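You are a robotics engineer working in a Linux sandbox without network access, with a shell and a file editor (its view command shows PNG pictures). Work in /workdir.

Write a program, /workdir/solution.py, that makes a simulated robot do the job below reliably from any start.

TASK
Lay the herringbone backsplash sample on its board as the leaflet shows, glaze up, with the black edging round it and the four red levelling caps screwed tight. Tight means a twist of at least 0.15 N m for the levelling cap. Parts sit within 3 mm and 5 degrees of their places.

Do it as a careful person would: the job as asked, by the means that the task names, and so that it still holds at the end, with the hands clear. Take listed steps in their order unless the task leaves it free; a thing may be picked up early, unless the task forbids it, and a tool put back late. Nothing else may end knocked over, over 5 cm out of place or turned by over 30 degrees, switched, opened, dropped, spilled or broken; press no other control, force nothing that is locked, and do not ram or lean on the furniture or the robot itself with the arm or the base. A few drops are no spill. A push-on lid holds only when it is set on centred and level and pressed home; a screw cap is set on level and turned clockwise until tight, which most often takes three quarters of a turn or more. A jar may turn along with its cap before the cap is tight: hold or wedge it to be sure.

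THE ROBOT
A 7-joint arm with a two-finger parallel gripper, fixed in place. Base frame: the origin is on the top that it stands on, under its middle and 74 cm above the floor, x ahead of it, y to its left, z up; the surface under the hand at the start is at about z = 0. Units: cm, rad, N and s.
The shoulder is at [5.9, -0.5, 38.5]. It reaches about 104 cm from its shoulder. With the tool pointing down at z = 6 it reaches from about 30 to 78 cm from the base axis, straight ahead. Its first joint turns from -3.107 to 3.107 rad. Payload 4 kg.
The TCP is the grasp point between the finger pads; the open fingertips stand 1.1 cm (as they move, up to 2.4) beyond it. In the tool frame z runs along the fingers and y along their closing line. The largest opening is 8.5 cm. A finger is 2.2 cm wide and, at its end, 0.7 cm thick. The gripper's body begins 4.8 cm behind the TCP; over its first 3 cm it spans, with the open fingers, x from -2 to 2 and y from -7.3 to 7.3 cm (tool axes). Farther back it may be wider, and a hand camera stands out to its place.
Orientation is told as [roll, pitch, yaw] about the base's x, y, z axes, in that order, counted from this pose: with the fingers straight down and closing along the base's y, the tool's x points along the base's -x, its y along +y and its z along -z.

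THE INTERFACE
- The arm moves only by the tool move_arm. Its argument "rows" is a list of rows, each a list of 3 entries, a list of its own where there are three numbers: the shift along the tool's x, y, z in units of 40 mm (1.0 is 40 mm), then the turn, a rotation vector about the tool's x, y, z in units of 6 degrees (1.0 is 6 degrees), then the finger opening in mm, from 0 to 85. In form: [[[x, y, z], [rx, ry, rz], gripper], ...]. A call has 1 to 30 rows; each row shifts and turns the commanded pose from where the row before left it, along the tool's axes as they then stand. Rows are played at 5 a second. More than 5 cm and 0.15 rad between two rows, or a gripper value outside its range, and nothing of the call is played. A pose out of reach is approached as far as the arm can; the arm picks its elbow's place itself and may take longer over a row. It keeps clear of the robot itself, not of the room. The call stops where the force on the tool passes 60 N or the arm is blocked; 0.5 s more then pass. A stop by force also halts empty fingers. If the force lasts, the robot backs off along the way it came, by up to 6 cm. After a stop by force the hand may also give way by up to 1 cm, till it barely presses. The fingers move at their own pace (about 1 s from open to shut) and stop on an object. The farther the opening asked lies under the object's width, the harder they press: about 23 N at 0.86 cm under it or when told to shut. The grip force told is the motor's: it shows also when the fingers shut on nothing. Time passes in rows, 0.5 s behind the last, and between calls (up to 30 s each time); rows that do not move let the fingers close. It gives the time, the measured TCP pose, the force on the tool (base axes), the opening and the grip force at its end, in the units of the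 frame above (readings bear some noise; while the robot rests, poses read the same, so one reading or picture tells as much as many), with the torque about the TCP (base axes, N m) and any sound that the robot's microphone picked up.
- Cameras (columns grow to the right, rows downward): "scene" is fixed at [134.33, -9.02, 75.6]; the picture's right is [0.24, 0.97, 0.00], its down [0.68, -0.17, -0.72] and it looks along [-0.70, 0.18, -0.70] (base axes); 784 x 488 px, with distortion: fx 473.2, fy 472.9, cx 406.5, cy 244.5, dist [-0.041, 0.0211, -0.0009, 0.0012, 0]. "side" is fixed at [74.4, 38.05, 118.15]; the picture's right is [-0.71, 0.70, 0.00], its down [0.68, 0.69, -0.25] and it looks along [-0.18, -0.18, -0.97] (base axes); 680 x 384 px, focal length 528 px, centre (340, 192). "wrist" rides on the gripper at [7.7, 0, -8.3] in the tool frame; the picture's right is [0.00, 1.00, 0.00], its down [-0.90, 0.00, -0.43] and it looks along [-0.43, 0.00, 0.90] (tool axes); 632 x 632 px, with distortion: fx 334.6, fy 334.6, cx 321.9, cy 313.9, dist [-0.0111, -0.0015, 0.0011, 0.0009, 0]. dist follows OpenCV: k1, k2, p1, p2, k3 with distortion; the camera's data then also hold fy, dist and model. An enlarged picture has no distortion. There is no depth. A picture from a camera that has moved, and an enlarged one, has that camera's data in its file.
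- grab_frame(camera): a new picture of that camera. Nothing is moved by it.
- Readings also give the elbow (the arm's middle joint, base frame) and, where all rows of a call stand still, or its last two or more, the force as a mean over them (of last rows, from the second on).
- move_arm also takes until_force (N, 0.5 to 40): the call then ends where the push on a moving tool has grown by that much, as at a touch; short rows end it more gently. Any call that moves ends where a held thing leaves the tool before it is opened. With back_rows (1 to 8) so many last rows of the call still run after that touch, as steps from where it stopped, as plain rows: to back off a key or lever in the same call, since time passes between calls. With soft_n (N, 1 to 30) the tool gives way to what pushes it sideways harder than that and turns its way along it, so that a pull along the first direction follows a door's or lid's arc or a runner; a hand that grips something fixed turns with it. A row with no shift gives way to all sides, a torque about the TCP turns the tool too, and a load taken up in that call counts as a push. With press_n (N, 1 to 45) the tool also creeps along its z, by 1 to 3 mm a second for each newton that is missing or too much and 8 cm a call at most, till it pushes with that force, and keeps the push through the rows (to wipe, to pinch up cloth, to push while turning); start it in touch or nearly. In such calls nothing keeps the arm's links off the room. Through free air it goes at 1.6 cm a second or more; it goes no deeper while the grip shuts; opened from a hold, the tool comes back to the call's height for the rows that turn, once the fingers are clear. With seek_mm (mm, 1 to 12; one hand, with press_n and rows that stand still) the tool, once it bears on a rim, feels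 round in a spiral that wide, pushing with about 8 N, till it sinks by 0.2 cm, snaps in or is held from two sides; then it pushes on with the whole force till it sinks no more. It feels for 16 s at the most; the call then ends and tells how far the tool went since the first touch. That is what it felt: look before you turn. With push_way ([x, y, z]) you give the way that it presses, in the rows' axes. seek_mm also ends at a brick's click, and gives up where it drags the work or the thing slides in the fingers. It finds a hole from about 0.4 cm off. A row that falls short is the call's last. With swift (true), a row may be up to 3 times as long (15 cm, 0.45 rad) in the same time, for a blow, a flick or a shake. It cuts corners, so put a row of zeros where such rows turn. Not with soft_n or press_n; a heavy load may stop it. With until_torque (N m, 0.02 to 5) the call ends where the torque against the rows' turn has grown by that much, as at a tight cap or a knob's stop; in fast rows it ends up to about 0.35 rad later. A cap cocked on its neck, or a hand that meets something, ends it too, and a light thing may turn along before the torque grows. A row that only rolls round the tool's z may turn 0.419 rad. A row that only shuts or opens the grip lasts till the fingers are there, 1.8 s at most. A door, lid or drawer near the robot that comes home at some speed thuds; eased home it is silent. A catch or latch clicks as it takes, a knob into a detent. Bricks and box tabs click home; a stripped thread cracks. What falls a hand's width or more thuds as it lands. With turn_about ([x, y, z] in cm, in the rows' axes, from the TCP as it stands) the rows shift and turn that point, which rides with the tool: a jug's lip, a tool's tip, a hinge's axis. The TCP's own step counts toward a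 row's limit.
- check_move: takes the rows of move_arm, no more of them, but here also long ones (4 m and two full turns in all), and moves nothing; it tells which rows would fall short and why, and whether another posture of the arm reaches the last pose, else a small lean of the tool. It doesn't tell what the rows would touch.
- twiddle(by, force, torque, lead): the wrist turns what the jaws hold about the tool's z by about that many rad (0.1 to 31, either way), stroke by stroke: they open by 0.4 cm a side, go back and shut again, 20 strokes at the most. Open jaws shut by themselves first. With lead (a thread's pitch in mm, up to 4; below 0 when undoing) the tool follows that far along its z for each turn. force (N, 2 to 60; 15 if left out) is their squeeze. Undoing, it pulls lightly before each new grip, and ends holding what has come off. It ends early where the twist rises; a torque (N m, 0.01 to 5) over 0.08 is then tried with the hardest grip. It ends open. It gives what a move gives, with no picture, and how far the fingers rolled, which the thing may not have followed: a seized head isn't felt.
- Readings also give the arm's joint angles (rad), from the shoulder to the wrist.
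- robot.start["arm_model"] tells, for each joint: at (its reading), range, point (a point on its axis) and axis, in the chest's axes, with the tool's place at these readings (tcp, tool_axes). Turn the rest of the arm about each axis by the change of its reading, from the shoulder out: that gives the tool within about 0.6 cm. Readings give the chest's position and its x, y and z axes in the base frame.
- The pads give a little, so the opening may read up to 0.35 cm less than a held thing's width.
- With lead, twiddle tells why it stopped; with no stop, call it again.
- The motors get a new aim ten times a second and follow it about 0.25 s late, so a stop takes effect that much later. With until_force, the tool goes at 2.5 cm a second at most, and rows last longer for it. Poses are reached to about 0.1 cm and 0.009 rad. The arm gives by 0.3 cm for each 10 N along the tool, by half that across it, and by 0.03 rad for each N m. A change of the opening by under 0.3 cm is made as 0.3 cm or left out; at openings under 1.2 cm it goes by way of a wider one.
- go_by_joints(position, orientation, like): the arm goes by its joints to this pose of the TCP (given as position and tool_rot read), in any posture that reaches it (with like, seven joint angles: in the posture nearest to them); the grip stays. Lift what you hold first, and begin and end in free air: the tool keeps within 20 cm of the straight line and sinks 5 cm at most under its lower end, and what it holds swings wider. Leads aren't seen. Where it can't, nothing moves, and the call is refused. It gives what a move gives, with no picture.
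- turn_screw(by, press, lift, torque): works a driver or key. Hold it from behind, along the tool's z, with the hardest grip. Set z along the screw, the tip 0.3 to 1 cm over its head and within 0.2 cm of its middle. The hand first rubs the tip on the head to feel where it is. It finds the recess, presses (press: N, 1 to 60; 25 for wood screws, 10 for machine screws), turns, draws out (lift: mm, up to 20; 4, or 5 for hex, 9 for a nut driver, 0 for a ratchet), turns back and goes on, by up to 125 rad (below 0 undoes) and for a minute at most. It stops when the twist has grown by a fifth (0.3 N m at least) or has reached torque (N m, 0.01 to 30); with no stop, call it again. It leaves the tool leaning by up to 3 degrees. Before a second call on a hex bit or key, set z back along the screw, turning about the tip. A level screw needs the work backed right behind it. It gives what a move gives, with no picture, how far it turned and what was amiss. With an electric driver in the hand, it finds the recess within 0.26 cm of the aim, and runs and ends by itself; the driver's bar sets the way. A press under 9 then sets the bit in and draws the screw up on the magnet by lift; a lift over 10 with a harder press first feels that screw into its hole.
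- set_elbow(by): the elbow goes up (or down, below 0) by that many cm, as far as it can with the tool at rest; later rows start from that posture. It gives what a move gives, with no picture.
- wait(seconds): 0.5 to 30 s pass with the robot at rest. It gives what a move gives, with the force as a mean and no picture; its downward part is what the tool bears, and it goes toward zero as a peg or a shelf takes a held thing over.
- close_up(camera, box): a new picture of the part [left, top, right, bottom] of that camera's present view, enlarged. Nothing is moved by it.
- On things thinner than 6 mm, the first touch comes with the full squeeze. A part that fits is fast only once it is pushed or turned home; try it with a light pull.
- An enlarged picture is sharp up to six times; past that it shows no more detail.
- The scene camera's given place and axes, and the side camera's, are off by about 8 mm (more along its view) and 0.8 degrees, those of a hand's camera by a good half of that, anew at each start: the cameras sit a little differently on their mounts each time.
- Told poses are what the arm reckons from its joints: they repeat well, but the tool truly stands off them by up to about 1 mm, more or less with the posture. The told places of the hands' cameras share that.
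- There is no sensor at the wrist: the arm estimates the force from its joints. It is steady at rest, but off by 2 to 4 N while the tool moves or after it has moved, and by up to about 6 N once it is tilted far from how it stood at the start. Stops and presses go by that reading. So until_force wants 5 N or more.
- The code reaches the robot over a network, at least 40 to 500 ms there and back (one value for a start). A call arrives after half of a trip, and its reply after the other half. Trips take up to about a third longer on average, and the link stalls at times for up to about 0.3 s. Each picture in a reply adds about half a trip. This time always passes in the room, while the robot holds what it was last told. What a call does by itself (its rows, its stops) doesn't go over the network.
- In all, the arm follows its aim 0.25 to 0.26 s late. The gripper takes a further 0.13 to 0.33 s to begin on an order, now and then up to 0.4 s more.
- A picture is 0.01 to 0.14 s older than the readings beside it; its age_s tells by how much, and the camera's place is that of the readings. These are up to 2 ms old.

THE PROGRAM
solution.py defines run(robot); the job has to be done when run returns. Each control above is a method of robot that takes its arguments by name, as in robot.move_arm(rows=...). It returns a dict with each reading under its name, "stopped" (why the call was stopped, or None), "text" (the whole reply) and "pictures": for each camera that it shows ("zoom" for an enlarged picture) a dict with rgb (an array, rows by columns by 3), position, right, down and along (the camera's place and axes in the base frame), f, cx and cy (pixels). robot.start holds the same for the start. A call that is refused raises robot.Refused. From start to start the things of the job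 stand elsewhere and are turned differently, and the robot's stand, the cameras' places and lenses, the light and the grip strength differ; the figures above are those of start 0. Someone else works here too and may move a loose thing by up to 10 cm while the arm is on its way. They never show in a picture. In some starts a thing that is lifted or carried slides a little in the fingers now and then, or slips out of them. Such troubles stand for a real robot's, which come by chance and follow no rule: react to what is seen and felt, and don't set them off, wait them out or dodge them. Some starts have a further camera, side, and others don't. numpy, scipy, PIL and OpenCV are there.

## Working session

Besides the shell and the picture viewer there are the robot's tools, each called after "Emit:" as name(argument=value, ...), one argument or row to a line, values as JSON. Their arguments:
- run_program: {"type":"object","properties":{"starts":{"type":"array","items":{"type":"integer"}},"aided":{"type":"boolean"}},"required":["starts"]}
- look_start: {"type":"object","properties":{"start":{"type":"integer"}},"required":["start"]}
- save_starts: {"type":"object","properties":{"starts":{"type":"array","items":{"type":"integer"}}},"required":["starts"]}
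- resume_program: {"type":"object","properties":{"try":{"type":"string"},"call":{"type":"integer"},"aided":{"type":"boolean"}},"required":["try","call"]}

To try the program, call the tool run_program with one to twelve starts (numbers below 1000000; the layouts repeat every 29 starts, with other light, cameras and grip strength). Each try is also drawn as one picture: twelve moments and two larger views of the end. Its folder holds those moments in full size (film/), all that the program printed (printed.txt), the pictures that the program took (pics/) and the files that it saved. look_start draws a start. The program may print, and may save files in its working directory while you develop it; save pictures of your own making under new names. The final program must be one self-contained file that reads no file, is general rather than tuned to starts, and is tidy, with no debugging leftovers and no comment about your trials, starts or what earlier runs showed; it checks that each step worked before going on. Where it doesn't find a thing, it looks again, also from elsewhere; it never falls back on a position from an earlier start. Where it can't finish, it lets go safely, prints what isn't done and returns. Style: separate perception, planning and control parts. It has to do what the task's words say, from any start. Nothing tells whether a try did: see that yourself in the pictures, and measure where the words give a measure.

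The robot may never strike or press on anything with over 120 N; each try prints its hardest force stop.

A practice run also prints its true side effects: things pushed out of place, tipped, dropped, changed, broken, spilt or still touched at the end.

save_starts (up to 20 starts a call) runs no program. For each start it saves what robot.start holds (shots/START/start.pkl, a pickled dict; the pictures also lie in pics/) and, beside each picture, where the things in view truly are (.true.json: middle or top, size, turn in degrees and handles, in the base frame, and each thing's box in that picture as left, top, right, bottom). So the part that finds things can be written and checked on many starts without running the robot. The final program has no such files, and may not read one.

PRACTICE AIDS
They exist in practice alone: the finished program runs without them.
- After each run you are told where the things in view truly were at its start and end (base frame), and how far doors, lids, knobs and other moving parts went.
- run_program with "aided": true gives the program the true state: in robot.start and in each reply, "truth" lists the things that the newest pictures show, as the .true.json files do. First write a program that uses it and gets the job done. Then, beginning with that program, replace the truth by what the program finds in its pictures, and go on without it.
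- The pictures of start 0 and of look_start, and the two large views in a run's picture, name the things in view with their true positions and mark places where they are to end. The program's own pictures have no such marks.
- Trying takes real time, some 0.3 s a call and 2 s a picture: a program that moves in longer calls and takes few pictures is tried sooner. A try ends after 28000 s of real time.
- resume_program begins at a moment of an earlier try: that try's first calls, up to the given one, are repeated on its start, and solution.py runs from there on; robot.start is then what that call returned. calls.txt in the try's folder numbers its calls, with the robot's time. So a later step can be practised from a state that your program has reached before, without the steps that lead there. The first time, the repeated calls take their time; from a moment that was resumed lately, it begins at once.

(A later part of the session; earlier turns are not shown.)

```bash
cd /workdir && sed -n 780,1130p solution.py
```

```text
    shift = np.linalg.norm(pixels[0] - pixels[1]) * depths[0] / view.focal[0]
    return shift < 0.8 and np.abs(wrap(one.frame.angle - other.frame.angle + one.kind.turns)).min() < 0.1


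def settled(kind, frame):
    """A stray's frame without the lean and the height above the table that are too small to be real."""
    if frame.lean > (0.2 if kind is CAP else 0.35 / kind.length):
        return frame
    x, y, z = frame(UP * kind.height / 2) - UP * kind.height / 2
    return Frame.level(x, y, z if z > 0.5 else 0.0, frame.angle)


def find_stray_cap(views, near, known, board):
    """A cap in any attitude, by matching its silhouette with the red in the views. Its frame's y is level."""
    solids, patches = cap_solids(), []
    for view in views:
        view = view.without(*(part.frame(solid * 1.1) for part in known if part.kind is CAP for solid in solids))
        count, labels, stats, middles = cv2.connectedComponentsWithStats(
            (is_red(shades(view.rgb)) & (view.open > 0)).astype(np.uint8))
        pixel, depth = view.project(near)
        scale = view.focal[0] / depth
        gaps = [np.linalg.norm(middles[i] - pixel) / scale if i and 3 < stats[i, cv2.CC_STAT_AREA] / scale ** 2 < 22
                else np.inf for i in range(count)]
        if min(gaps) > 16:
            return None
        middle = middles[np.argmin(gaps)]
        corner = np.maximum(middle - 4 * scale, 0).astype(int)
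        crop = np.s_[corner[1]:corner[1] + int(8 * scale), corner[0]:corner[0] + int(8 * scale)]
        patches.append((view, middle, corner, labels[crop] == np.argmin(gaps), view.open[crop] > 0))

    def frame_of(values):
        x, y, z, way, lean = values
        return Frame.level(x, y, z, way).nudged([0, 0, 0, 0, lean, 0]).nudged([0, 0, -1.3, 0, 0, 0])

    def mismatch(values):
        placed = [frame_of(values)(solid) for solid in solids]
        lowest = np.vstack(placed)[:, 2].min()
        total = 0.05 * abs(lowest - (np.clip(lowest, BED, STUD_TOP) if on_board else 0))
        for view, _, corner, red, seen in patches:
            drawn = np.zeros(red.shape, np.uint8)
            for solid in placed:
                pixels = np.clip(view.project(solid)[0] - corner, -999, 999) * 16
                cv2.fillConvexPoly(drawn, cv2.convexHull(pixels.astype(np.int32)), 1, shift=4)
            total += ((drawn != red) & seen).sum() / red.sum() / len(patches)
        return total

    centre = least_squares(lambda point: np.ravel([view.project(point)[0] - middle for view, middle, *_ in patches]),
                           near).x
    on_board = board_distance(board, centre) < 0.5
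    starts = [[np.array([*centre[:2], centre[2] - 0.9 * (lean > 2.4), way, lean]) for way in CAP.turns]
              for lean in (0.05, 0.6, 1.75, 3.1)]
    steps = np.vstack([np.zeros(5), np.diag([0.25, 0.25, 0.4, 0.4, 0.2])])
    best = min((minimize(mismatch, start, method="Nelder-Mead", options=dict(initial_simplex=start + steps, maxfev=300))
                for group in starts for start in sorted(group, key=mismatch)[:2]), key=lambda result: result.fun)
    x, y, z, way, lean = best.x
    return frame_of((x, y, z, way + np.pi * (wrap(lean) < 0), abs(wrap(lean)))) if best.fun < 0.3 else None


def end_matches(view, edging, sign):
    """For each roll, how well the outline of an edging's far end lies on the edges in an enlarged view of it."""
    end = edging.frame * Frame.level(sign * edging.kind.length / 2, 0)
    scale = view.focal[0] / view.project(end.origin)[1]
    light = cv2.GaussianBlur(shades(view.rgb)[..., 0], (0, 0), 0.02 * scale)
    slopes = np.dstack([cv2.Sobel(light, cv2.CV_32F, *order) for order in ((1, 0), (0, 1))]) * scale / 8
    shifts = box_corners(*[np.arange(-0.7, 0.71, 0.02)] * 2, (0,))[:, None, :2] * scale
    for roll in EDGING_ROLLS:
        section = edging_section(roll)
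        corners = view.project(end(np.vstack([section, section - [sign * 0.6, 0, 0]])))[0]
        hull = cv2.convexHull(corners.astype(np.float32), returnPoints=False)[:, 0]
        points, ways = [], []
        for first, second in zip(hull, np.roll(hull, -1)):
            if min(first, second) < len(section):
                side = corners[second] - corners[first]
                count = int(round(np.linalg.norm(side) / scale / 0.04))
                points += [corners[first] + side * (step + 0.5) / count for step in range(count)]
                ways += [complex(*side) / np.linalg.norm(side)] * count
        found = cv2.remap(slopes, (shifts + points).astype(np.float32), None, cv2.INTER_LINEAR) @ [1, 1j] / ways
        strength = np.maximum(np.abs(found.imag) - 3 * np.abs(found.real), 0)
        yield (strength / (strength + 1.5)).mean(axis=1).max()


def edging_roll(views, edging):
    """How far an edging has rolled, from views of its end at -x and of its end at +x; None if they don't tell."""
    scores = np.mean([list(end_matches(view, edging, sign)) for view, sign in zip(views, (-1, 1))], axis=0)
    return EDGING_ROLLS[np.argmax(scores)] if scores.max() > 0.4 else None


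def fit_held(view, kind, expected):
    """The frame of a tile or cap between the fingers: as expected, unless it has clearly slid along them or tipped."""
    hold, eye = expected.inverse() * view.tool, expected.local(view.camera.origin)
    pivot = Frame.level(*hold([0, 0, fingertip(kind.grip_width) - 0.35]), hold.angle + np.pi)
    outline = cap_outline(eye) if kind is CAP else box_outline(kind, eye, held=True)
    pieces = [(pivot.local(points), normal @ pivot.axes) for points, normal in outline]

    def fit(spread, searched):
        return fit_outline(view, pieces, kind.colour, expected * pivot, spread, searched)

    best = replace(fit((0.2, 0.05, 0.15, 0.002, 0.015, 0.005), (0, 2)), frame=expected * pivot)
    for along in (1.5, 4.0):
        moved = fit((along, 0.1, 0.1, 0.02, 0.25 if kind.length > kind.width else 0.05, 0.02), (0, 4))
        if moved.support > max(best.support + 0.15, 0.7):
            best = moved
    return best.frame * pivot.inverse()


def is_in_place(view, part):
    """Whether a laid part shows where it belongs."""
    if part.kind.shape == "edging":
        line = np.outer(np.linspace(-0.48, 0.48, 30) * part.kind.length, (1, 0, 0)) + UP * EDGING_SHOULDER
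        colours, seen = view.sample(part.frame(line[:, None] + np.outer((-0.4, 0, 0.4), (0, 1, 0))))
        dark = colours.max(axis=2).min(axis=1) < 70
        return seen[:, 1].mean() > 0.3 and dark[seen[:, 1]].mean() > 0.85
    fit = fit_resting(view, part.kind, part.frame, 0.5)
    return fit.support > 0.5 and np.linalg.norm(fit.frame.origin - part.frame.origin) < 0.3


# --------------------------------------------------------------------------- board, leaflet and table

def find_board(views, former=None):
    """The board's frame from its wooden rim, or None. Its former frame, else the spacers, tell the way round.

    Before the camera is calibrated, the board may seem to lie somewhat nearer or farther than it does.
    """
    best, nearnesses = None, (0,) if former else (0, -1.5, 1.5, -3, 3)
    for told, nearer in itertools.product(views, nearnesses):
        view = copy.copy(told)
        view.camera = told.camera.nudged([0, 0, nearer, 0, 0, 0])
        plan = Plan(view, RIM_TOP, 2)
        warmth = np.ascontiguousarray(plan.shades[..., 2] - plan.shades[..., 1], np.float32)
        warmth = cv2.morphologyEx(warmth, cv2.MORPH_TOPHAT, plan.disc(3))
        warmth = (np.clip(warmth / 0.25, 0, 1) * plan.seen).astype(np.float32)
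        x, y = RIM_INSIDE + RIM_WIDTH / 2
        candidates = []
        for angle in np.radians(np.arange(0, 180, 3)):
            turned = plan.turned(warmth, angle)
            long = plan.mean(cv2.dilate(turned, np.ones((3, 1))), 2 * x, 0)
            short = plan.mean(cv2.dilate(turned, np.ones((1, 3))), 0, 2 * y)
            strips = [plan.shifted(long, 0, sign * y) for sign in (-1, 1)]
            strips += [plan.shifted(short, sign * x, 0) for sign in (-1, 1)]
            score = (np.min(strips, axis=0) + np.mean(strips, axis=0)) / 2 - plan.mean(turned, 2 * x - 3, 2 * y - 3)
            candidates += plan.peaks(score, 0.35, angle)
        for _, middle in best_apart(candidates, 10, 10)[:3]:
            fit = fit_board(view, middle * Frame.level(*-RIM_MIDDLE), 1.2)
            if fit.support > 0.6 and fit.sighted > 0.6:
                other = fit.frame * Frame.level(*2 * RIM_MIDDLE, 0, np.pi)
                likely = [np.mean(shades(view.sample(b(SPACERS))[0])[:, 2]) for b in (fit.frame, other)]
                score = fit.support * fit.sighted + abs(likely[0] - likely[1])
                if former:
                    likely = [np.cos(b.angle - former.angle) for b in (fit.frame, other)]
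                if best is None or score > best[0]:
                    best = score, (fit.frame, other)[int(np.argmax(likely))]


def spacer_pixels(view, board):
    """The middles of the yellow patches on the bare board."""
    def yellowness(rgb):
        r, g, b = np.moveaxis((rgb + 3) / (np.median(bed[seen], axis=0) + 3), -1, 0)
        return (r - b) / (r + b) * (g > 0.55 * r) * (r > 0.2)

    bed, seen = view.sample(board(box_corners(np.arange(-12, 12, 0.2), np.arange(-9, 9, 0.2), (BED,))))
    if seen.mean() < 0.15:
        return np.zeros((0, 2))
    yellow = yellowness(view.rgb) > 0.6 * np.percentile(yellowness(bed[seen]), 98)
    count, labels, stats, middles = cv2.connectedComponentsWithStats(yellow.astype(np.uint8))
    cut = set(labels[cv2.erode(view.open, np.ones((5, 5)), borderValue=0) == 0])
    scale = view.focal[0] / view.camera.origin[2]
    return np.array([middles[i] for i in range(1, count)
                     if i not in cut and 0.15 < stats[i, cv2.CC_STAT_AREA] / scale ** 2 < 3]).reshape(-1, 2)


def calibrate(views, board):
    """The wrist camera's mounting error and the board's frame, from the spacers in several views.

    Also gives the number of spacers that agree with the result.
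    """
    def residuals(values, pairs):
        frame = board * Frame.level(values[6], values[7], 0, values[8])
        misses = [values[:6] / [0.5, 0.5, 0.5, 0.01, 0.01, 0.01] * 0.02]
        for view, (spacers, pixels) in zip(views, pairs):
            drawn, depth = view.project(frame(spacers), view.told.nudged(values[:6]))
            misses.append(((drawn - pixels) * depth[:, None] / view.focal * np.minimum(1, 20 / depth[:, None])).ravel())
        return np.concatenate(misses)

    def match(values, tolerance):
        frame, pairs = board * Frame.level(values[6], values[7], 0, values[8]), []
        for view, pixels in zip(views, patches):
            drawn, depth = view.project(frame(SPACERS), view.told.nudged(values[:6]))
            pixels = np.vstack([pixels, [[1e5, 1e5]]])
            gaps = np.linalg.norm(drawn[:, None] - pixels, axis=2) * depth[:, None] / view.focal[0]
            near = gaps.min(axis=1) < tolerance
            pairs.append((SPACERS[near], pixels[gaps.argmin(axis=1)[near]]))
        return pairs

    def solve(values):
        for tolerance, noise in ((1.9, 0.2), (0.8, 0.05), (0.25, 0.03)):
            pairs = match(values, tolerance)
            values = least_squares(residuals, values, args=(pairs,), loss="soft_l1", f_scale=noise).x
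        return sum(len(spacers) for spacers, _ in match(values, 0.1)), values

    patches = [spacer_pixels(view, board) for view in views]
    guesses = [np.zeros(9)] + [1.8 * sign * np.eye(9)[index] for index in (2, 6, 7) for sign in (-1, 1)]
    best = max(map(solve, guesses), key=itemgetter(0))
    other_way_round = solve(best[1] + np.pi * np.eye(9)[8])  # only the row by the long edging tells them apart
    agreeing, values = max(best, other_way_round, key=itemgetter(0))
    return values[:6], board * Frame.level(values[6], values[7], 0, values[8]), agreeing


def find_leaflet(views, board):
    """The leaflet's frame, by matching the coarse look of its print in the views; or None."""
    across, up = np.meshgrid(np.arange(-20.25, 21, 1.5), np.arange(0.75, 29.5, 1.5))
    ink = sum(darkness * np.clip((w / 2 - np.abs(across - x)) / 1.5 + 0.5, 0, 1)
              * np.clip((h / 2 - np.abs(up - y)) / 1.5 + 0.5, 0, 1) for x, y, w, h, darkness in SHEET_PRINT).ravel()
    sheet = np.stack([-up * np.sin(SHEET_LEAN), across, 0.2 + up * np.cos(SHEET_LEAN)], axis=-1).reshape(-1, 3)

    def likeness(poses, stride):
        c, s = np.cos(poses[:, 2:]), np.sin(poses[:, 2:])
        x, y, z = sheet[::stride].T
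        points = np.stack([poses[:, :1] + c * x - s * y, poses[:, 1:2] + s * x + c * y, z + 0 * c], axis=-1)
        total = np.zeros(len(poses))
        for view in views:
            colours, seen = view.sample(points, blur=view.focal[0] * 0.006)
            count = seen.sum(axis=1, keepdims=True) + 1e-6
            light, paper = [(v - (v * seen).sum(axis=1, keepdims=True) / count) * seen
                            for v in (colours.mean(axis=2), -ink[None, ::stride])]
            norm = np.sqrt(((light ** 2).sum(axis=1) + 100 * count[:, 0]) * (paper ** 2).sum(axis=1)) + 1e-6
            total += np.maximum((light * paper).sum(axis=1) / norm, 0) ** 2 * seen.mean(axis=1)
        return total

    steps = np.arange(-45, 46, 2.0)
    poses = np.array([(*(board.origin[:2] + (x, y)), np.arctan2(-y, -x) + turn) for x in steps for y in steps
                      if 12 < np.hypot(x, y) < 46 for turn in np.radians(np.arange(-50, 51, 10))])
    scores = np.concatenate([likeness(chunk, 3) for chunk in np.array_split(poses, 8)])
    poses = poses[np.argsort(-scores)[:12]]
    around = np.array(list(itertools.product((-1, 0, 1), repeat=3))) * [1, 1, 0.08]
    for size in (1.0, 1.0, 0.5, 0.5, 0.25, 0.25):
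        tried = poses[:, None] + around * size
        scores = likeness(tried.reshape(-1, 3), 1).reshape(len(poses), -1)
        poses = tried[np.arange(len(poses)), scores.argmax(axis=1)]
    x, y, angle = poses[np.argmax(scores.max(axis=1))]
    return Frame.level(x, y, 0, angle) if scores.max() > 0.2 else None


class Table:
    """Where the table top was seen bare or under a part, and where other things stand on it."""

    def __init__(self, views, board, leaflet, parts):
        plans = [Plan(view, 0, 2, board.origin, 85) for view in views]
        self.plan, points = plans[0], plans[0].points
        gaps = np.min([board_distance(board, points)] + [part_distance(p, points) for p in parts], axis=0)
        beside, top = (gaps > 1.0) & (gaps < 2.5), gaps < 1.0
        for plan in plans:
            if (beside & plan.seen).sum() < 200:
                continue
            off = plan.shades - np.median(plan.shades[beside & plan.seen], axis=0)
            rough = cv2.morphologyEx(off.astype(np.float32), cv2.MORPH_GRADIENT, np.ones((3, 3))).max(axis=2)
            plain = (plan.seen & (rough < 0.12) & (np.abs(off[..., 1:]).max(axis=2) < 0.1)
                     & (off[..., 0] > -0.45) & (off[..., 0] < 0.25))
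            plain = cv2.morphologyEx(plain.astype(np.uint8), cv2.MORPH_OPEN, np.ones((3, 3)))
            count, labels = cv2.connectedComponents(plain, connectivity=4)
            touching = np.bincount(labels[beside], minlength=count) > 40
            top |= touching[labels] & (labels > 0)
        top = cv2.morphologyEx(top.astype(np.uint8), cv2.MORPH_CLOSE, self.plan.disc(3))
        whole = cv2.fillConvexPoly(np.zeros_like(top), cv2.convexHull(cv2.findNonZero(top)), 1)
        stand = rectangle_distance(leaflet * Frame.level(-STAND_DEPTH / 2, 0), STAND_DEPTH, SHEET_WIDTH, points)
        clutter = cv2.morphologyEx((whole - top) * (stand > 6), cv2.MORPH_OPEN, self.plan.disc(2.5))
        self.inset = cv2.distanceTransform(top, cv2.DIST_L2, 3) / self.plan.scale
        self.from_clutter = np.minimum(cv2.distanceTransform(1 - clutter, cv2.DIST_L2, 3) / self.plan.scale, 50)

    def _read(self, image, points):
        index = np.rint((np.asarray(points)[..., :2] - self.plan.centre) * self.plan.scale) + self.plan.half
        index = np.clip(index.astype(int), 0, 2 * self.plan.half)
        return image[index[..., 1], index[..., 0]]

    def room(self, points):
        """How far the points are inside the known table top."""
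        return self._read(self.inset, points)

    def clutter_distance(self, points):
        return self._read(self.from_clutter, points)


# ======================================================================================================
# Planning
# ======================================================================================================

FINGERS_DOWN = np.diag([1.0, -1.0, -1.0])
CLEARANCE = 1.2  # kept between the arm and tall things
LEAST_CLEARANCE = 0.9  # where there is no other way; patches that may be mere marks on the table count as this
CLUTTER_HEIGHT = 13.0
SLIDING_OPENING = 1.6
RELEASE_HEIGHT = TILE_TOP + 0.08  # of the fingertips over the board: just above the tiles next door
SKEW, ROLL_BACK = 0.35, 1.05  # the hand's roll as it takes a rolled edging, and how far it then turns the other way
GENTLE_PITCHES = (0.0, 0.1, -0.1)
STEEP_PITCHES = (0.0, 0.1, -0.1, 0.25, -0.25, 0.4, -0.4, 0.55, 0.7, 0.82)


def hand_axes(angles):
    """Tool axes for heading, pitch and roll. The camera is toward the heading; pitch points the fingers that way."""
    return Rotation.from_euler("ZYX", np.asarray(angles) * [1, -1, 1]).as_matrix() @ FINGERS_DOWN


def hand_pose(point, heading, pitch=0.0, roll=0.0):
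    return Frame(hand_axes((heading, pitch, roll)), np.array(point, float))


def coordinates(pose):
    """x, y, z, heading, pitch and roll, with the heading counted so that it stays within the wrist's range."""
    heading, pitch, roll = Rotation.from_matrix(pose.axes @ FINGERS_DOWN).as_euler("ZYX")
    outward = np.arctan2(pose.origin[1], pose.origin[0])
    return np.array([*pose.origin, outward + wrap(heading - outward), -pitch, roll])


def between(start, end, stride, turn):
    """Coordinates on the straight way between two others, no more than a stride and a turn apart."""
    change = end - start
    count = max(np.linalg.norm(change[:3]) / stride, np.linalg.norm(change[3:]) / turn, 1)
    return np.linspace(start, end, int(np.ceil(count)) + 1)


def raised(pose, by):
    return Frame(pose.axes, pose.origin + by * UP)


def finger_points(opening, behind=(0.0,)):
    """Points on the fingers' inner and outer faces in the tool's frame, that far behind their tips."""
    sides = np.outer((-1, 1), (opening / 2, opening / 2 + FINGER_THICKNESS)).ravel()
    return box_corners(np.linspace(-1, 1, 5) * FINGER_WIDTH / 2, sides, fingertip(opening) - np.array(behind))


def lowest_finger(pose, opening):
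    return pose(finger_points(opening))[:, 2].min()


def hand_balls(opening):
    """Balls (x, y, z, radius) in the tool's frame that wrap the hand and the wrist."""
    half, tip = opening / 2, fingertip(opening)
    balls = [(0, 0, -9, 4.2), (0, 0, -13.5, 4.5), (0, 0, -18, 4.8), (0, 0, -22.5, 4.8), (0, 0, -27, 5.0),
             (-3.8, 0, -10, 2.0), (4.5, 0, -10, 2.5)]
    for side in (-1, 1):
        balls += [(0, side * (half + 0.3), tip - 1.0, 1.2), (0, side * (half + 0.6), tip - 3.0, 1.3),
                  (0, side * (half + 1.2), tip - 5.0, 1.9), (0, side * (3.9 + half / 3), -6.5, 2.2),
                  (7.7, side * 0.9, -9.2, 2.5), (6.0, side * 2.6, -15.5, 2.6)]
    return np.array(balls)


def prism_distance(one, other):
    """The distance from a solid, given the signed distances from its section and from its extent."""
    return np.hypot(np.maximum(one, 0), np.maximum(other, 0)) + np.minimum(np.maximum(one, other), 0)
```

Emit:
run_program(
  starts=[3049,3050,3051,3052,3053,3054,3055,3056,3057,3058],
)

```text
start 3049: the program ran to its end; ended at 1427 s after 533 calls; force stops 0; side effects: none; picture: runs/059_start3049/film.png
truly, at the start (base frame, cm): tile sample board middle [53.8, 18.4, 2.1], turned 135.0 degrees; white half tile middle [57.8, 38.5, 0.5], turned -111.0 degrees; white tile middle [83.5, 10.0, 0.5], turned -152.0 degrees; white tile middle [93.1, -0.5, 0.5], turned -39.0 degrees; white tile middle [74.4, 3.0, 0.5], turned 135.0 degrees; white tile middle [84.1, -10.2, 0.5], turned 157.0 degrees; white half tile middle [44.4, 45.1, 0.5], turned -89.0 degrees; green tile middle [70.8, -3.5, 0.5], turned 130.0 degrees; green half tile middle [36.0, 31.8, 0.5], turned 60.0 degrees; green tile middle [78.9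, -25.6, 0.5], turned -96.0 degrees; green tile middle [66.0, -9.7, 0.5], turned 129.0 degrees; green half tile middle [9.2, 50.3, 0.5], turned 170.0 degrees; green tile middle [58.8, -22.9, 0.5], turned -51.0 degrees; short black edging middle [26.8, 42.3, 0.8], turned 132.0 degrees; short black edging middle [30.1, 52.2, 0.8], turned 133.0 degrees; long black edging middle [23.1, 50.4, 0.8], turned 135.0 degrees
truly, at the end (base frame, cm): tile sample board middle [53.8, 18.4, 2.1], turned 135.0 degrees; white half tile middle [60.1, 24.8, 2.1], turned -135.0 degrees; white tile middle [54.5, 26.7, 2.1], turned -135.0 degrees; white tile middle [54.4, 11.5, 2.1], turned 45.0 degrees; white tile middle [62.1, 11.5, 2.1], turned -135.0 degrees; white tile middle [46.8, 26.7, 2.1], turned -134.0 degrees; white half tile middle [48.7, 13.3, 2.1], turned -45.0 degrees; green tile middle [50.6, 19.1, 2.1], turned 136.0 degrees; green half tile middle [52.5, 32.5, 2.1], turned 44.0 degrees; green tile middle [43.0, 19.1, 2.1], turned -45.0 degrees; green tile middle [58.3, 19.1, 2.1], turned 135.0 degrees; green half tile middle [56.4, 5.7, 2.1], turned -135.0 degrees; green tile middle [65.9, 19.1, 2.1], turned -45.0 degrees; short black edging middle [64.5, 8.8, 2.4], turned 135.0 degrees; short black edging middle [44.0, 29.1, 2.4], turned 135.0 degrees; long black edging middle [46.2, 10.7, 2.4], turned 45.0 degrees

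start 3050: the program ran to its end; ended at 1258 s after 520 calls; force stops 0; side effects: none; picture: runs/059_start3050/film.png
truly, at the start (base frame, cm): tile sample board middle [46.7, 25.5, 2.1], turned 135.0 degrees; white half tile middle [34.5, 42.5, 0.5], turned 141.0 degrees; white tile middle [74.2, 17.5, 0.5], turned -69.0 degrees; white tile middle [88.4, 0.8, 0.5], turned -10.0 degrees; white tile middle [68.3, 10.8, 0.5], turned 139.0 degrees; white tile middle [73.2, -3.0, 0.5], turned -14.0 degrees; white half tile middle [57.0, 39.1, 0.5], turned 144.0 degrees; green tile middle [61.6, 6.5, 0.5], turned 128.0 degrees; green half tile middle [24.3, 39.6, 0.5], turned -154.0 degrees; green tile middle [53.8, -17.1, 0.5], turned -5.0 degrees; green tile middle [56.3, 0.4, 0.5], turned 137.0 degrees; green half tile middle [6.2, 36.1, 0.5], turned -138.0 degrees; green tile middle [68.5, -11.9, 0.5], turned 139.0 degrees; short black edging middle [22.6, 50.2, 0.8], turned 137.0 degrees; short black edging middle [20.1, 56.1, 0.8], turned 136.0 degrees; long black edging middle [6.8, 56.8, 0.8], turned 142.0 degrees
truly, at the end (base frame, cm): tile sample board middle [46.7, 25.5, 2.1], turned 135.0 degrees; white half tile middle [41.6, 20.4, 2.1], turned 135.0 degrees; white tile middle [47.4, 33.8, 2.1], turned 45.0 degrees; white tile middle [39.8, 33.8, 2.1], turned 44.0 degrees; white tile middle [47.4, 18.6, 2.1], turned -134.0 degrees; white tile middle [55.0, 18.5, 2.1], turned 45.0 degrees; white half tile middle [53.1, 31.9, 2.1], turned 135.0 degrees; green tile middle [35.9, 26.2, 2.1], turned 135.0 degrees; green half tile middle [45.5, 39.5, 2.1], turned -134.0 degrees; green tile middle [58.9, 26.1, 2.1], turned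 -45.0 degrees; green tile middle [43.6, 26.2, 2.1], turned 135.0 degrees; green half tile middle [49.2, 12.8, 2.1], turned -137.0 degrees; green tile middle [51.2, 26.2, 2.1], turned 135.0 degrees; short black edging middle [57.5, 15.8, 2.4], turned 135.0 degrees; short black edging middle [37.0, 36.2, 2.4], turned 135.0 degrees; long black edging middle [39.0, 17.9, 2.4], turned 45.0 degrees

start 3051: the program ran to its end; ended at 1270 s after 455 calls; force stops 0; side effects: none; picture: runs/059_start3051/film.png
truly, at the start (base frame, cm): tile sample board middle [46.8, 24.6, 2.1], turned 141.0 degrees; white half tile middle [50.9, 46.5, 0.5], turned -42.0 degrees; white tile middle [78.4, 14.4, 0.5], turned -97.0 degrees; white tile middle [86.3, 2.6, 0.5], turned 95.0 degrees; white tile middle [67.1, 10.9, 0.5], turned 137.0 degrees; white tile middle [69.4, -2.4, 0.5], turned 45.0 degrees; white half tile middle [32.2, 48.3, 0.5], turned 137.0 degrees; green tile middle [61.1, 3.4, 0.5], turned 144.0 degrees; green half tile middle [24.8, 44.4, 0.5], turned 179.0 degrees; green tile middle [78.4, -13.0, 0.5], turned 72.0 degrees; green tile middle [54.4, -6.0, 0.5], turned 30.0 degrees; green half tile middle [10.5, 35.7, 0.5], turned -83.0 degrees; green tile middle [53.8, -21.9, 0.5], turned -31.0 degrees; short black edging middle [21.9, 50.3, 0.8], turned 134.0 degrees; short black edging middle [19.4, 54.6, 0.8], turned 137.0 degrees; long black edging middle [17.6, 58.2, 0.8], turned 134.0 degrees
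truly, at the end (base frame, cm): tile sample board middle [46.8, 24.6, 2.1], turned 141.0 degrees; white half tile middle [52.6, 31.6, 2.1], turned -40.0 degrees; white tile middle [48.2, 17.8, 2.1], turned -129.0 degrees; white tile middle [39.1, 32.3, 2.1], turned -130.0 degrees; white tile middle [46.7, 33.0, 2.1], turned -129.0 degrees; white tile middle [55.8, 18.5, 2.1], turned 51.0 degrees; white half tile middle [42.3, 19.1, 2.1], turned 140.0 degrees; green tile middle [51.2, 25.8, 2.1], turned 141.0 degrees; green half tile middle [50.6, 12.2, 2.1], turned 142.0 degrees; green tile middle [36.0, 24.3, 2.1], turned -40.0 degrees; green tile middle [43.6, 25.0, 2.1], turned -39.0 degrees; green half tile middle [44.2, 38.5, 2.1], turned -129.0 degrees; green tile middle [58.8, 26.5, 2.1], turned -39.0 degrees; short black edging middle [58.5, 16.1, 2.4], turned 141.0 degrees; short black edging middle [36.1, 34.4, 2.4], turned 141.0 degrees; long black edging middle [39.9, 16.3, 2.4], turned 50.0 degrees

start 3052: the program ran to its end; ended at 1295 s after 531 calls; force stops 0; side effects: none; picture: runs/059_start3052/film.png
truly, at the start (base frame, cm): tile sample board middle [53.8, 18.4, 2.1], turned 135.0 degrees; white half tile middle [46.9, 48.1, 0.5], turned 52.0 degrees; white tile middle [96.6, -9.6, 0.5], turned 58.0 degrees; white tile middle [80.4, 11.9, 0.5], turned -19.0 degrees; white tile middle [88.4, -0.8, 0.5], turned 157.0 degrees; white tile middle [80.8, -23.0, 0.5], turned 53.0 degrees; white half tile middle [39.3, 34.9, 0.5], turned 14.0 degrees; green tile middle [69.6, 0.7, 0.5], turned 124.0 degrees; green half tile middle [18.2, 29.1, 0.5], turned 170.0 degrees; green tile middle [73.0, -15.9, 0.5],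 turned -61.0 degrees; green tile middle [64.5, -6.5, 0.5], turned 128.0 degrees; green half tile middle [30.7, 25.2, 0.5], turned 150.0 degrees; green tile middle [68.3, -25.4, 0.5], turned 148.0 degrees; short black edging middle [20.2, 40.2, 0.8], turned 131.0 degrees; short black edging middle [11.5, 51.8, 0.8], turned -46.0 degrees; long black edging middle [21.2, 50.0, 0.8], turned 134.0 degrees
truly, at the end (base frame, cm): tile sample board middle [53.8, 18.5, 2.1], turned 135.0 degrees; white half tile middle [48.7, 13.5, 2.1], turned 46.0 degrees; white tile middle [54.4, 11.6, 2.1], turned 45.0 degrees; white tile middle [62.1, 11.5, 2.1], turned 45.0 degrees; white tile middle [54.5, 26.7, 2.1], turned -135.0 degrees; white tile middle [46.8, 26.8, 2.1], turned 45.0 degrees; white half tile middle [60.3, 24.9, 2.1], turned 45.0 degrees; green tile middle [50.7, 19.2, 2.1], turned 135.0 degrees; green half tile middle [56.4, 5.8, 2.1], turned 135.0 degrees; green tile middle [43.0, 19.1, 2.1], turned -45.0 degrees; green tile middle [58.3, 19.1, 2.1], turned 136.0 degrees; green half tile middle [52.5, 32.6, 2.1], turned 136.0 degrees; green tile middle [65.9, 19.1, 2.1], turned 135.0 degrees; short black edging middle [44.1, 29.1, 2.4], turned 135.0 degrees; short black edging middle [64.5, 8.8, 2.4], turned -45.0 degrees; long black edging middle [46.2, 10.8, 2.4], turned 45.0 degrees

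start 3053: the program ran to its end; ended at 1303 s after 532 calls; force stops 0; side effects: none; picture: runs/059_start3053/film.png
truly, at the start (base frame, cm): tile sample board middle [45.8, -11.6, 2.1], turned 45.0 degrees; white half tile middle [90.9, 18.8, 0.5], turned -135.0 degrees; white tile middle [40.2, -40.2, 0.5], turned 55.0 degrees; white tile middle [7.8, -46.7, 0.5], turned 166.0 degrees; white tile middle [32.5, -35.1, 0.5], turned 24.0 degrees; white tile middle [27.3, -46.7, 0.5], turned 147.0 degrees; white half tile middle [64.5, 0.8, 0.5], turned 48.0 degrees; green tile middle [28.3, -27.1, 0.5], turned 47.0 degrees; green half tile middle [56.5, 8.1, 0.5], turned 33.0 degrees; green tile middle [13.9, -35.4, 0.5], turned -117.0 degrees; green tile middle [20.9, -18.5, 0.5], turned 115.0 degrees; green half tile middle [71.2, -10.9, 0.5], turned -171.0 degrees; green tile middle [2.9, -26.2, 0.5], turned -5.0 degrees; short black edging middle [76.4, 10.0, 0.8], turned 46.0 degrees; short black edging middle [76.7, 14.3, 0.8], turned 45.0 degrees; long black edging middle [75.5, 21.9, 0.8], turned 42.0 degrees
truly, at the end (base frame, cm): tile sample board middle [45.8, -11.6, 2.1], turned 44.0 degrees; white half tile middle [40.8, -6.5, 2.1], turned 134.0 degrees; white tile middle [38.8, -12.1, 2.1], turned 134.0 degrees; white tile middle [38.7, -19.8, 2.1], turned 135.0 degrees; white tile middle [54.1, -12.4, 2.1], turned -46.0 degrees; white tile middle [54.1, -4.7, 2.1], turned 134.0 degrees; white half tile middle [52.1, -18.0, 2.1], turned 44.0 degrees; green tile middle [46.4, -16.0, 2.1], turned -136.0 degrees; green half tile middle [33.1, -14.0, 2.1], turned -48.0 degrees; green tile middle [46.3, -23.7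, 2.1], turned 44.0 degrees; green tile middle [46.5, -8.4, 2.1], turned -136.0 degrees; green half tile middle [59.8, -10.4, 2.1], turned 134.0 degrees; green tile middle [46.6, -0.7, 2.1], turned 44.0 degrees; short black edging middle [35.9, -22.2, 2.4], turned 44.0 degrees; short black edging middle [56.7, -2.0, 2.4], turned 45.0 degrees; long black edging middle [38.2, -3.8, 2.4], turned 134.0 degrees

start 3054: the program ran to its end; ended at 1281 s after 480 calls; force stops 0; side effects: none; picture: runs/059_start3054/film.png
truly, at the start (base frame, cm): tile sample board middle [52.9, 16.4, 2.1], turned 133.0 degrees; white half tile middle [43.8, 47.8, 0.5], turned -54.0 degrees; white tile middle [80.3, 14.4, 0.5], turned 128.0 degrees; white tile middle [90.1, 1.7, 0.5], turned 138.0 degrees; white tile middle [79.0, 1.6, 0.5], turned -48.0 degrees; white tile middle [89.7, -11.2, 0.5], turned -27.0 degrees; white half tile middle [52.6, 42.7, 0.5], turned 153.0 degrees; green tile middle [66.9, 27.0, 0.5], turned 133.0 degrees; green half tile middle [30.6, 35.7, 0.5], turned 46.0 degrees; green tile middle [65.7, -22.9, 0.5], turned -41.0 degrees; green tile middle [67.5, -4.0, 0.5], turned 142.0 degrees; green half tile middle [34.3, 28.1, 0.5], turned 140.0 degrees; green tile middle [76.4, -14.5, 0.5], turned 46.0 degrees; short black edging middle [28.2, 45.5, 0.8], turned 151.0 degrees; short black edging middle [19.7, 56.9, 0.8], turned -42.0 degrees; long black edging middle [23.5, 50.7, 0.8], turned 135.0 degrees
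truly, at the end (base frame, cm): tile sample board middle [52.9, 16.5, 2.1], turned 133.0 degrees; white half tile middle [59.5, 22.6, 2.1], turned -47.0 degrees; white tile middle [53.9, 24.7, 2.1], turned -138.0 degrees; white tile middle [53.2, 9.5, 2.1], turned -138.0 degrees; white tile middle [60.9, 9.1, 2.1], turned 43.0 degrees; white tile middle [46.3, 25.0, 2.1], turned 43.0 degrees; white half tile middle [47.6, 11.6, 2.1], turned 134.0 degrees; green tile middle [42.2, 17.5, 2.1], turned 133.0 degrees; green half tile middle [52.1, 30.5, 2.1], turned 42.0 degrees; green tile middle [65.0, 16.7, 2.1], turned -47.0 degrees; green tile middle [57.4, 16.9, 2.1], turned 133.0 degrees; green half tile middle [55.0, 3.7, 2.1], turned 132.0 degrees; green tile middle [49.7, 17.2, 2.1], turned -47.0 degrees; short black edging middle [43.5, 27.5, 2.4], turned 133.0 degrees; short black edging middle [63.2, 6.4, 2.4], turned -47.0 degrees; long black edging middle [44.9, 9.1, 2.4], turned 43.0 degrees

start 3055: the program ran to its end; ended at 1359 s after 549 calls; force stops 0; side effects: none; picture: runs/059_start3055/film.png
truly, at the start (base frame, cm): tile sample board middle [56.7, 19.9, 2.1], turned 135.0 degrees; white half tile middle [51.0, 46.7, 0.5], turned 124.0 degrees; white tile middle [87.0, 12.0, 0.5], turned 133.0 degrees; white tile middle [97.5, 0.3, 0.5], turned -33.0 degrees; white tile middle [79.2, 8.3, 0.5], turned 132.0 degrees; white tile middle [87.3, -2.0, 0.5], turned 129.0 degrees; white half tile middle [35.2, 39.5, 0.5], turned 46.0 degrees; green tile middle [74.6, -1.2, 0.5], turned 125.0 degrees; green half tile middle [41.7, 35.3, 0.5], turned 139.0 degrees; green tile middle [86.6, -12.8, 0.5], turned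 125.0 degrees; green tile middle [67.4, -7.6, 0.5], turned -44.0 degrees; green half tile middle [28.4, 22.0, 0.5], turned -72.0 degrees; green tile middle [74.0, -21.2, 0.5], turned 16.0 degrees; short black edging middle [33.0, 47.6, 0.8], turned 135.0 degrees; short black edging middle [35.5, 55.3, 0.8], turned 137.0 degrees; long black edging middle [22.2, 53.4, 0.8], turned 146.0 degrees
truly, at the end (base frame, cm): tile sample board middle [56.7, 19.9, 2.1], turned 135.0 degrees; white half tile middle [51.6, 14.8, 2.1], turned 136.0 degrees; white tile middle [57.4, 12.9, 2.1], turned -134.0 degrees; white tile middle [49.7, 28.2, 2.1], turned 45.0 degrees; white tile middle [65.0, 13.0, 2.1], turned -135.0 degrees; white tile middle [57.4, 28.2, 2.1], turned -135.0 degrees; white half tile middle [63.1, 26.3, 2.1], turned 44.0 degrees; green tile middle [68.9, 20.6, 2.1], turned 135.0 degrees; green half tile middle [55.5, 33.9, 2.1], turned 135.0 degrees; green tile middle [45.9, 20.5, 2.1], turned 135.0 degrees; green tile middle [53.6, 20.5, 2.1], turned -44.0 degrees; green half tile middle [59.3, 7.2, 2.1], turned -135.0 degrees; green tile middle [61.2, 20.6, 2.1], turned -45.0 degrees; short black edging middle [67.5, 10.3, 2.4], turned 135.0 degrees; short black edging middle [47.0, 30.6, 2.4], turned 135.0 degrees; long black edging middle [49.1, 12.2, 2.4], turned 45.0 degrees

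start 3056: the program ran to its end; ended at 1461 s after 502 calls; force stops 0; side effects: none; picture: runs/059_start3056/film.png
truly, at the start (base frame, cm): tile sample board middle [53.2, 16.4, 2.1], turned 136.0 degrees; white half tile middle [48.7, 44.6, 0.5], turned -179.0 degrees; white tile middle [82.8, 9.2, 0.5], turned -14.0 degrees; white tile middle [97.4, -5.5, 0.5], turned -75.0 degrees; white tile middle [75.9, 2.4, 0.5], turned 135.0 degrees; white tile middle [87.0, -8.3, 0.5], turned 136.0 degrees; white half tile middle [35.5, 30.3, 0.5], turned 126.0 degrees; green tile middle [66.2, -4.2, 0.5], turned 146.0 degrees; green half tile middle [56.5, 39.7, 0.5], turned -84.0 degrees; green tile middle [80.6, -15.4, 0.5], turned -44.0 degrees; green tile middle [63.2, -18.5, 0.5], turned 45.0 degrees; green half tile middle [25.6, 28.3, 0.5], turned 57.0 degrees; green tile middle [65.3, -31.8, 0.5], turned 118.0 degrees; short black edging middle [25.0, 56.1, 0.8], turned 141.0 degrees; short black edging middle [29.6, 47.4, 0.8], turned -42.0 degrees; long black edging middle [25.4, 48.7, 0.8], turned 135.0 degrees
truly, at the end (base frame, cm): tile sample board middle [53.2, 16.4, 2.1], turned 136.0 degrees; white half tile middle [48.2, 11.3, 2.1], turned -134.0 degrees; white tile middle [53.8, 24.8, 2.1], turned 46.0 degrees; white tile middle [46.1, 24.7, 2.1], turned 46.0 degrees; white tile middle [61.6, 9.5, 2.1], turned -135.0 degrees; white tile middle [54.0, 9.4, 2.1], turned -135.0 degrees; white half tile middle [59.5, 22.9, 2.1], turned 135.0 degrees; green tile middle [65.4, 17.2, 2.1], turned 135.0 degrees; green half tile middle [55.9, 3.8, 2.1], turned -44.0 degrees; green tile middle [42.4, 17.0, 2.1], turned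 -45.0 degrees; green tile middle [50.1, 17.1, 2.1], turned -44.0 degrees; green half tile middle [51.8, 30.5, 2.1], turned 46.0 degrees; green tile middle [57.7, 17.2, 2.1], turned 136.0 degrees; short black edging middle [64.1, 6.9, 2.4], turned 136.0 degrees; short black edging middle [43.3, 27.0, 2.4], turned -44.0 degrees; long black edging middle [45.6, 8.7, 2.4], turned 46.0 degrees

start 3057: the program ran to its end; ended at 1255 s after 476 calls; force stops 0; side effects: none; picture: runs/059_start3057/film.png
truly, at the start (base frame, cm): tile sample board middle [50.0, 6.0, 2.1], turned 91.0 degrees; white half tile middle [67.4, 20.5, 0.5], turned -14.0 degrees; white tile middle [65.6, -23.5, 0.5], turned -47.0 degrees; white tile middle [60.0, -46.3, 0.5], turned 53.0 degrees; white tile middle [55.8, -20.8, 0.5], turned 88.0 degrees; white tile middle [56.0, -34.0, 0.5], turned 90.0 degrees; white half tile middle [56.2, 32.7, 0.5], turned -10.0 degrees; green tile middle [48.8, -20.8, 0.5], turned 92.0 degrees; green half tile middle [45.1, 26.6, 0.5], turned 87.0 degrees; green tile middle [44.1, -38.3, 0.5], turned 88.0 degrees; green tile middle [39.7, -17.3, 0.5], turned 103.0 degrees; green half tile middle [36.2, 31.5, 0.5], turned 167.0 degrees; green tile middle [33.5, -36.0, 0.5], turned 28.0 degrees; short black edging middle [47.0, 41.2, 0.8], turned -92.0 degrees; short black edging middle [56.0, 46.2, 0.8], turned 90.0 degrees; long black edging middle [36.3, 50.7, 0.8], turned 86.0 degrees
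truly, at the end (base frame, cm): tile sample board middle [49.9, 6.1, 2.1], turned 90.0 degrees; white half tile middle [59.0, 6.1, 2.1], turned 0.0 degrees; white tile middle [56.3, 11.5, 2.1], turned 1.0 degrees; white tile middle [50.8, 16.9, 2.1], turned 180.0 degrees; white tile middle [45.5, 0.6, 2.1], turned -180.0 degrees; white tile middle [51.0, -4.7, 2.1], turned -179.0 degrees; white half tile middle [42.8, 6.0, 2.1], turned -1.0 degrees; green tile middle [53.6, 3.3, 2.1], turned -90.0 degrees; green half tile middle [42.9, -4.8, 2.1], turned 0.0 degrees; green tile middle [59.1, -1.9, 2.1], turned 90.0 degrees; green tile middle [42.7, 14.1, 2.1], turned -90.0 degrees; green half tile middle [58.9, 16.9, 2.1], turned 90.0 degrees; green tile middle [48.2, 8.8, 2.1], turned 90.0 degrees; short black edging middle [50.5, 20.5, 2.4], turned -90.0 degrees; short black edging middle [50.7, -8.4, 2.4], turned 91.0 degrees; long black edging middle [39.1, 5.9, 2.4], turned -180.0 degrees

start 3058: the program ran to its end; ended at 1288 s after 440 calls; force stops 0; side effects: none; picture: runs/059_start3058/film.png
truly, at the start (base frame, cm): tile sample board middle [50.0, 3.6, 2.1], turned 86.0 degrees; white half tile middle [68.6, 2.8, 0.5], turned -121.0 degrees; white tile middle [64.2, -24.0, 0.5], turned 97.0 degrees; white tile middle [65.2, -39.9, 0.5], turned -76.0 degrees; white tile middle [56.8, -20.7, 0.5], turned 92.0 degrees; white tile middle [54.2, -36.8, 0.5], turned 107.0 degrees; white half tile middle [57.0, 27.2, 0.5], turned 16.0 degrees; green tile middle [46.9, -21.7, 0.5], turned 84.0 degrees; green half tile middle [44.5, 29.9, 0.5], turned 118.0 degrees; green tile middle [45.2, -34.7, 0.5], turned 88.0 degrees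; green tile middle [36.4, -21.6, 0.5], turned -166.0 degrees; green half tile middle [35.5, 59.6, 0.5], turned 163.0 degrees; green tile middle [35.3, -43.9, 0.5], turned 69.0 degrees; short black edging middle [52.0, 40.3, 0.8], turned 90.0 degrees; short black edging middle [67.1, 33.6, 0.8], turned 170.0 degrees; long black edging middle [52.0, 49.3, 0.8], turned 90.0 degrees
truly, at the end (base frame, cm): tile sample board middle [50.0, 3.6, 2.1], turned 86.0 degrees; white half tile middle [42.9, 4.2, 2.1], turned -95.0 degrees; white tile middle [45.2, -1.5, 2.1], turned 176.0 degrees; white tile middle [56.8, 8.5, 2.1], turned -4.0 degrees; white tile middle [51.8, 14.3, 2.1], turned 176.0 degrees; white tile middle [50.2, -7.3, 2.1], turned 176.0 degrees; white half tile middle [59.0, 3.0, 2.1], turned -4.0 degrees; green tile middle [43.5, 12.3, 2.1], turned -94.0 degrees; green half tile middle [59.8, 13.7, 2.1], turned 86.0 degrees; green tile middle [53.5, 0.7, 2.1], turned -94.0 degrees; green tile middle [58.5, -5.1, 2.1], turned 86.0 degrees; green half tile middle [42.1, -6.6, 2.1], turned 177.0 degrees; green tile middle [48.5, 6.5, 2.1], turned -95.0 degrees; short black edging middle [49.6, -10.8, 2.4], turned 86.0 degrees; short black edging middle [51.8, 18.0, 2.4], turned -94.0 degrees; long black edging middle [39.2, 4.4, 2.4], turned 176.0 degrees
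```

```bash
cd /workdir && cat dev/judge.py; head -c 900 dev/end36.txt; echo; cat dev/ends.py; ls runs/059_start3049; for d in runs/059_*; do echo $d; cat $d/printed.txt; done
```

```text
# usage: judge.py file ; file lines: "start: board x y yaw; W x y z yaw; ..." pasted from the truth at the end
from lib import *
K={'W':WHITE,'G':GREEN,'w':WHITE_HALF,'g':GREEN_HALF,'S':SHORT_EDGING,'L':LONG_EDGING}
for line in open(sys.argv[1]):
    if not line.strip(): continue
    name,rest=line.split(':'); items=[x.split() for x in rest.split(';')]
    bx,by,ba=map(float,items[0][1:]); board=Frame.level(bx,by,0,np.radians(ba))*Frame.level(*-RIM_MIDDLE)
    used=set(); worst=(0,''); wa=0; wz=0
    for k,x,y,z,a in items[1:]:
        kind=K[k]; p=np.array([float(x),float(y)]); a=np.radians(float(a))+(QUARTER if kind.shape=='edging' else 0)
        d,pl=min(((np.linalg.norm(place_frame(board,q).origin[:2]-p),q) for q in PLACES if q.kind is kind),key=lambda t:t[0]); used.add(pl)
        worst=max(worst,(d,kind.name)); wa=max(wa,np.degrees(np.abs(wrap(a-place_frame(board,pl).angle+kind.turns)).min())); wz=max(wz,abs(float(z)-(BED+kind.height/2)))
    print(name,'places',len(used),'worst %.1f mm (%s), %.0f deg, dz %.1f mm'%(worst[0]*10,worst[1],wa,wz*10))
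2926: b 50.1 2.8 89; w 59.1 2.6 2.1 89; W 51.3 13.6 2.1 179; W 50.8 -8.0 2.1 178; W 45.5 -2.5 2.1 179; W 56.6 8.1 2.1 179; w 43.0 3.0 2.1 89; G 43.1 11.1 2.1 -92; g 59.4 13.4 2.1 88; G 58.9 -5.5 2.1 -91; G 48.4 5.6 2.1 -91; g 42.7 -7.8 2.1 89; G 53.7 0.1 2.1 -91; S 50.6 -11.6 2.4 88; S 51.0 17.3 2.4 -91; L 39.2 3.1 2.4 -1
2927: b 48.6 6.3 92; w 41.4 6.0 2.1 -88; W 44.3 0.8 2.1 1; W 54.7 12.0 2.1 -177; W 49.1 17.2 2.1 -178; W 49.9 -4.4 2.1 -177; w 57.7 6.7 2.1 92; G 52.3 3.8 2.1 -88; g 41.9 -4.7 2.1 -177; G 57.9 -1.4 2.1 -88; G 41.1 14.2 2.1 -87; g 57.2 17.5 2.1 -88; G 46.7 9.0 2.1 -87; S 48.7 20.8 2.4 92; S 49.8 -8.0 2.4 92; L 37.8 5.9 2.4 2
2928: b 55.9 22.4 132; w 50.7 17.6 2.1 132; W 57.0 30.6 2.1 -138; W 49.3 31.0 2.1 42; W 63.9 15.1 2.1 -138; W 56.3 15.4 2.1 -137; w 62.6 28.5 2.1 132; G 68.0 22.6 2.1 -47; g 57.9 9.6 2.1 -47; G 45.2 23.6 2.1 132; G 52.8 23.2 2.1 -48; g 55.3 36.5 2.1 
import sys,glob,os,cv2,numpy as np
ims=[]
for r in sys.argv[1:]:
    f=sorted(glob.glob(f'/workdir/runs/{r}/pics/*_wrist.png'),key=lambda f:int(os.path.basename(f).split('_')[0]))[-1]
    im=cv2.imread(f)[20:470,90:560].copy(); cv2.putText(im,r[-4:],(5,22),0,0.7,(0,255,255),2); ims.append(im)
while len(ims)%3: ims.append(ims[0]*0)
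cv2.imwrite('/workdir/dev/o.png',np.vstack([np.hstack(ims[i:i+3]) for i in range(0,len(ims),3)]))
calls.txt
film
film.png
pics
printed.txt
solution.py
runs/059_start3049
runs/059_start3050
runs/059_start3051
runs/059_start3052
runs/059_start3053
runs/059_start3054
runs/059_start3055
runs/059_start3056
runs/059_start3057
runs/059_start3058
```

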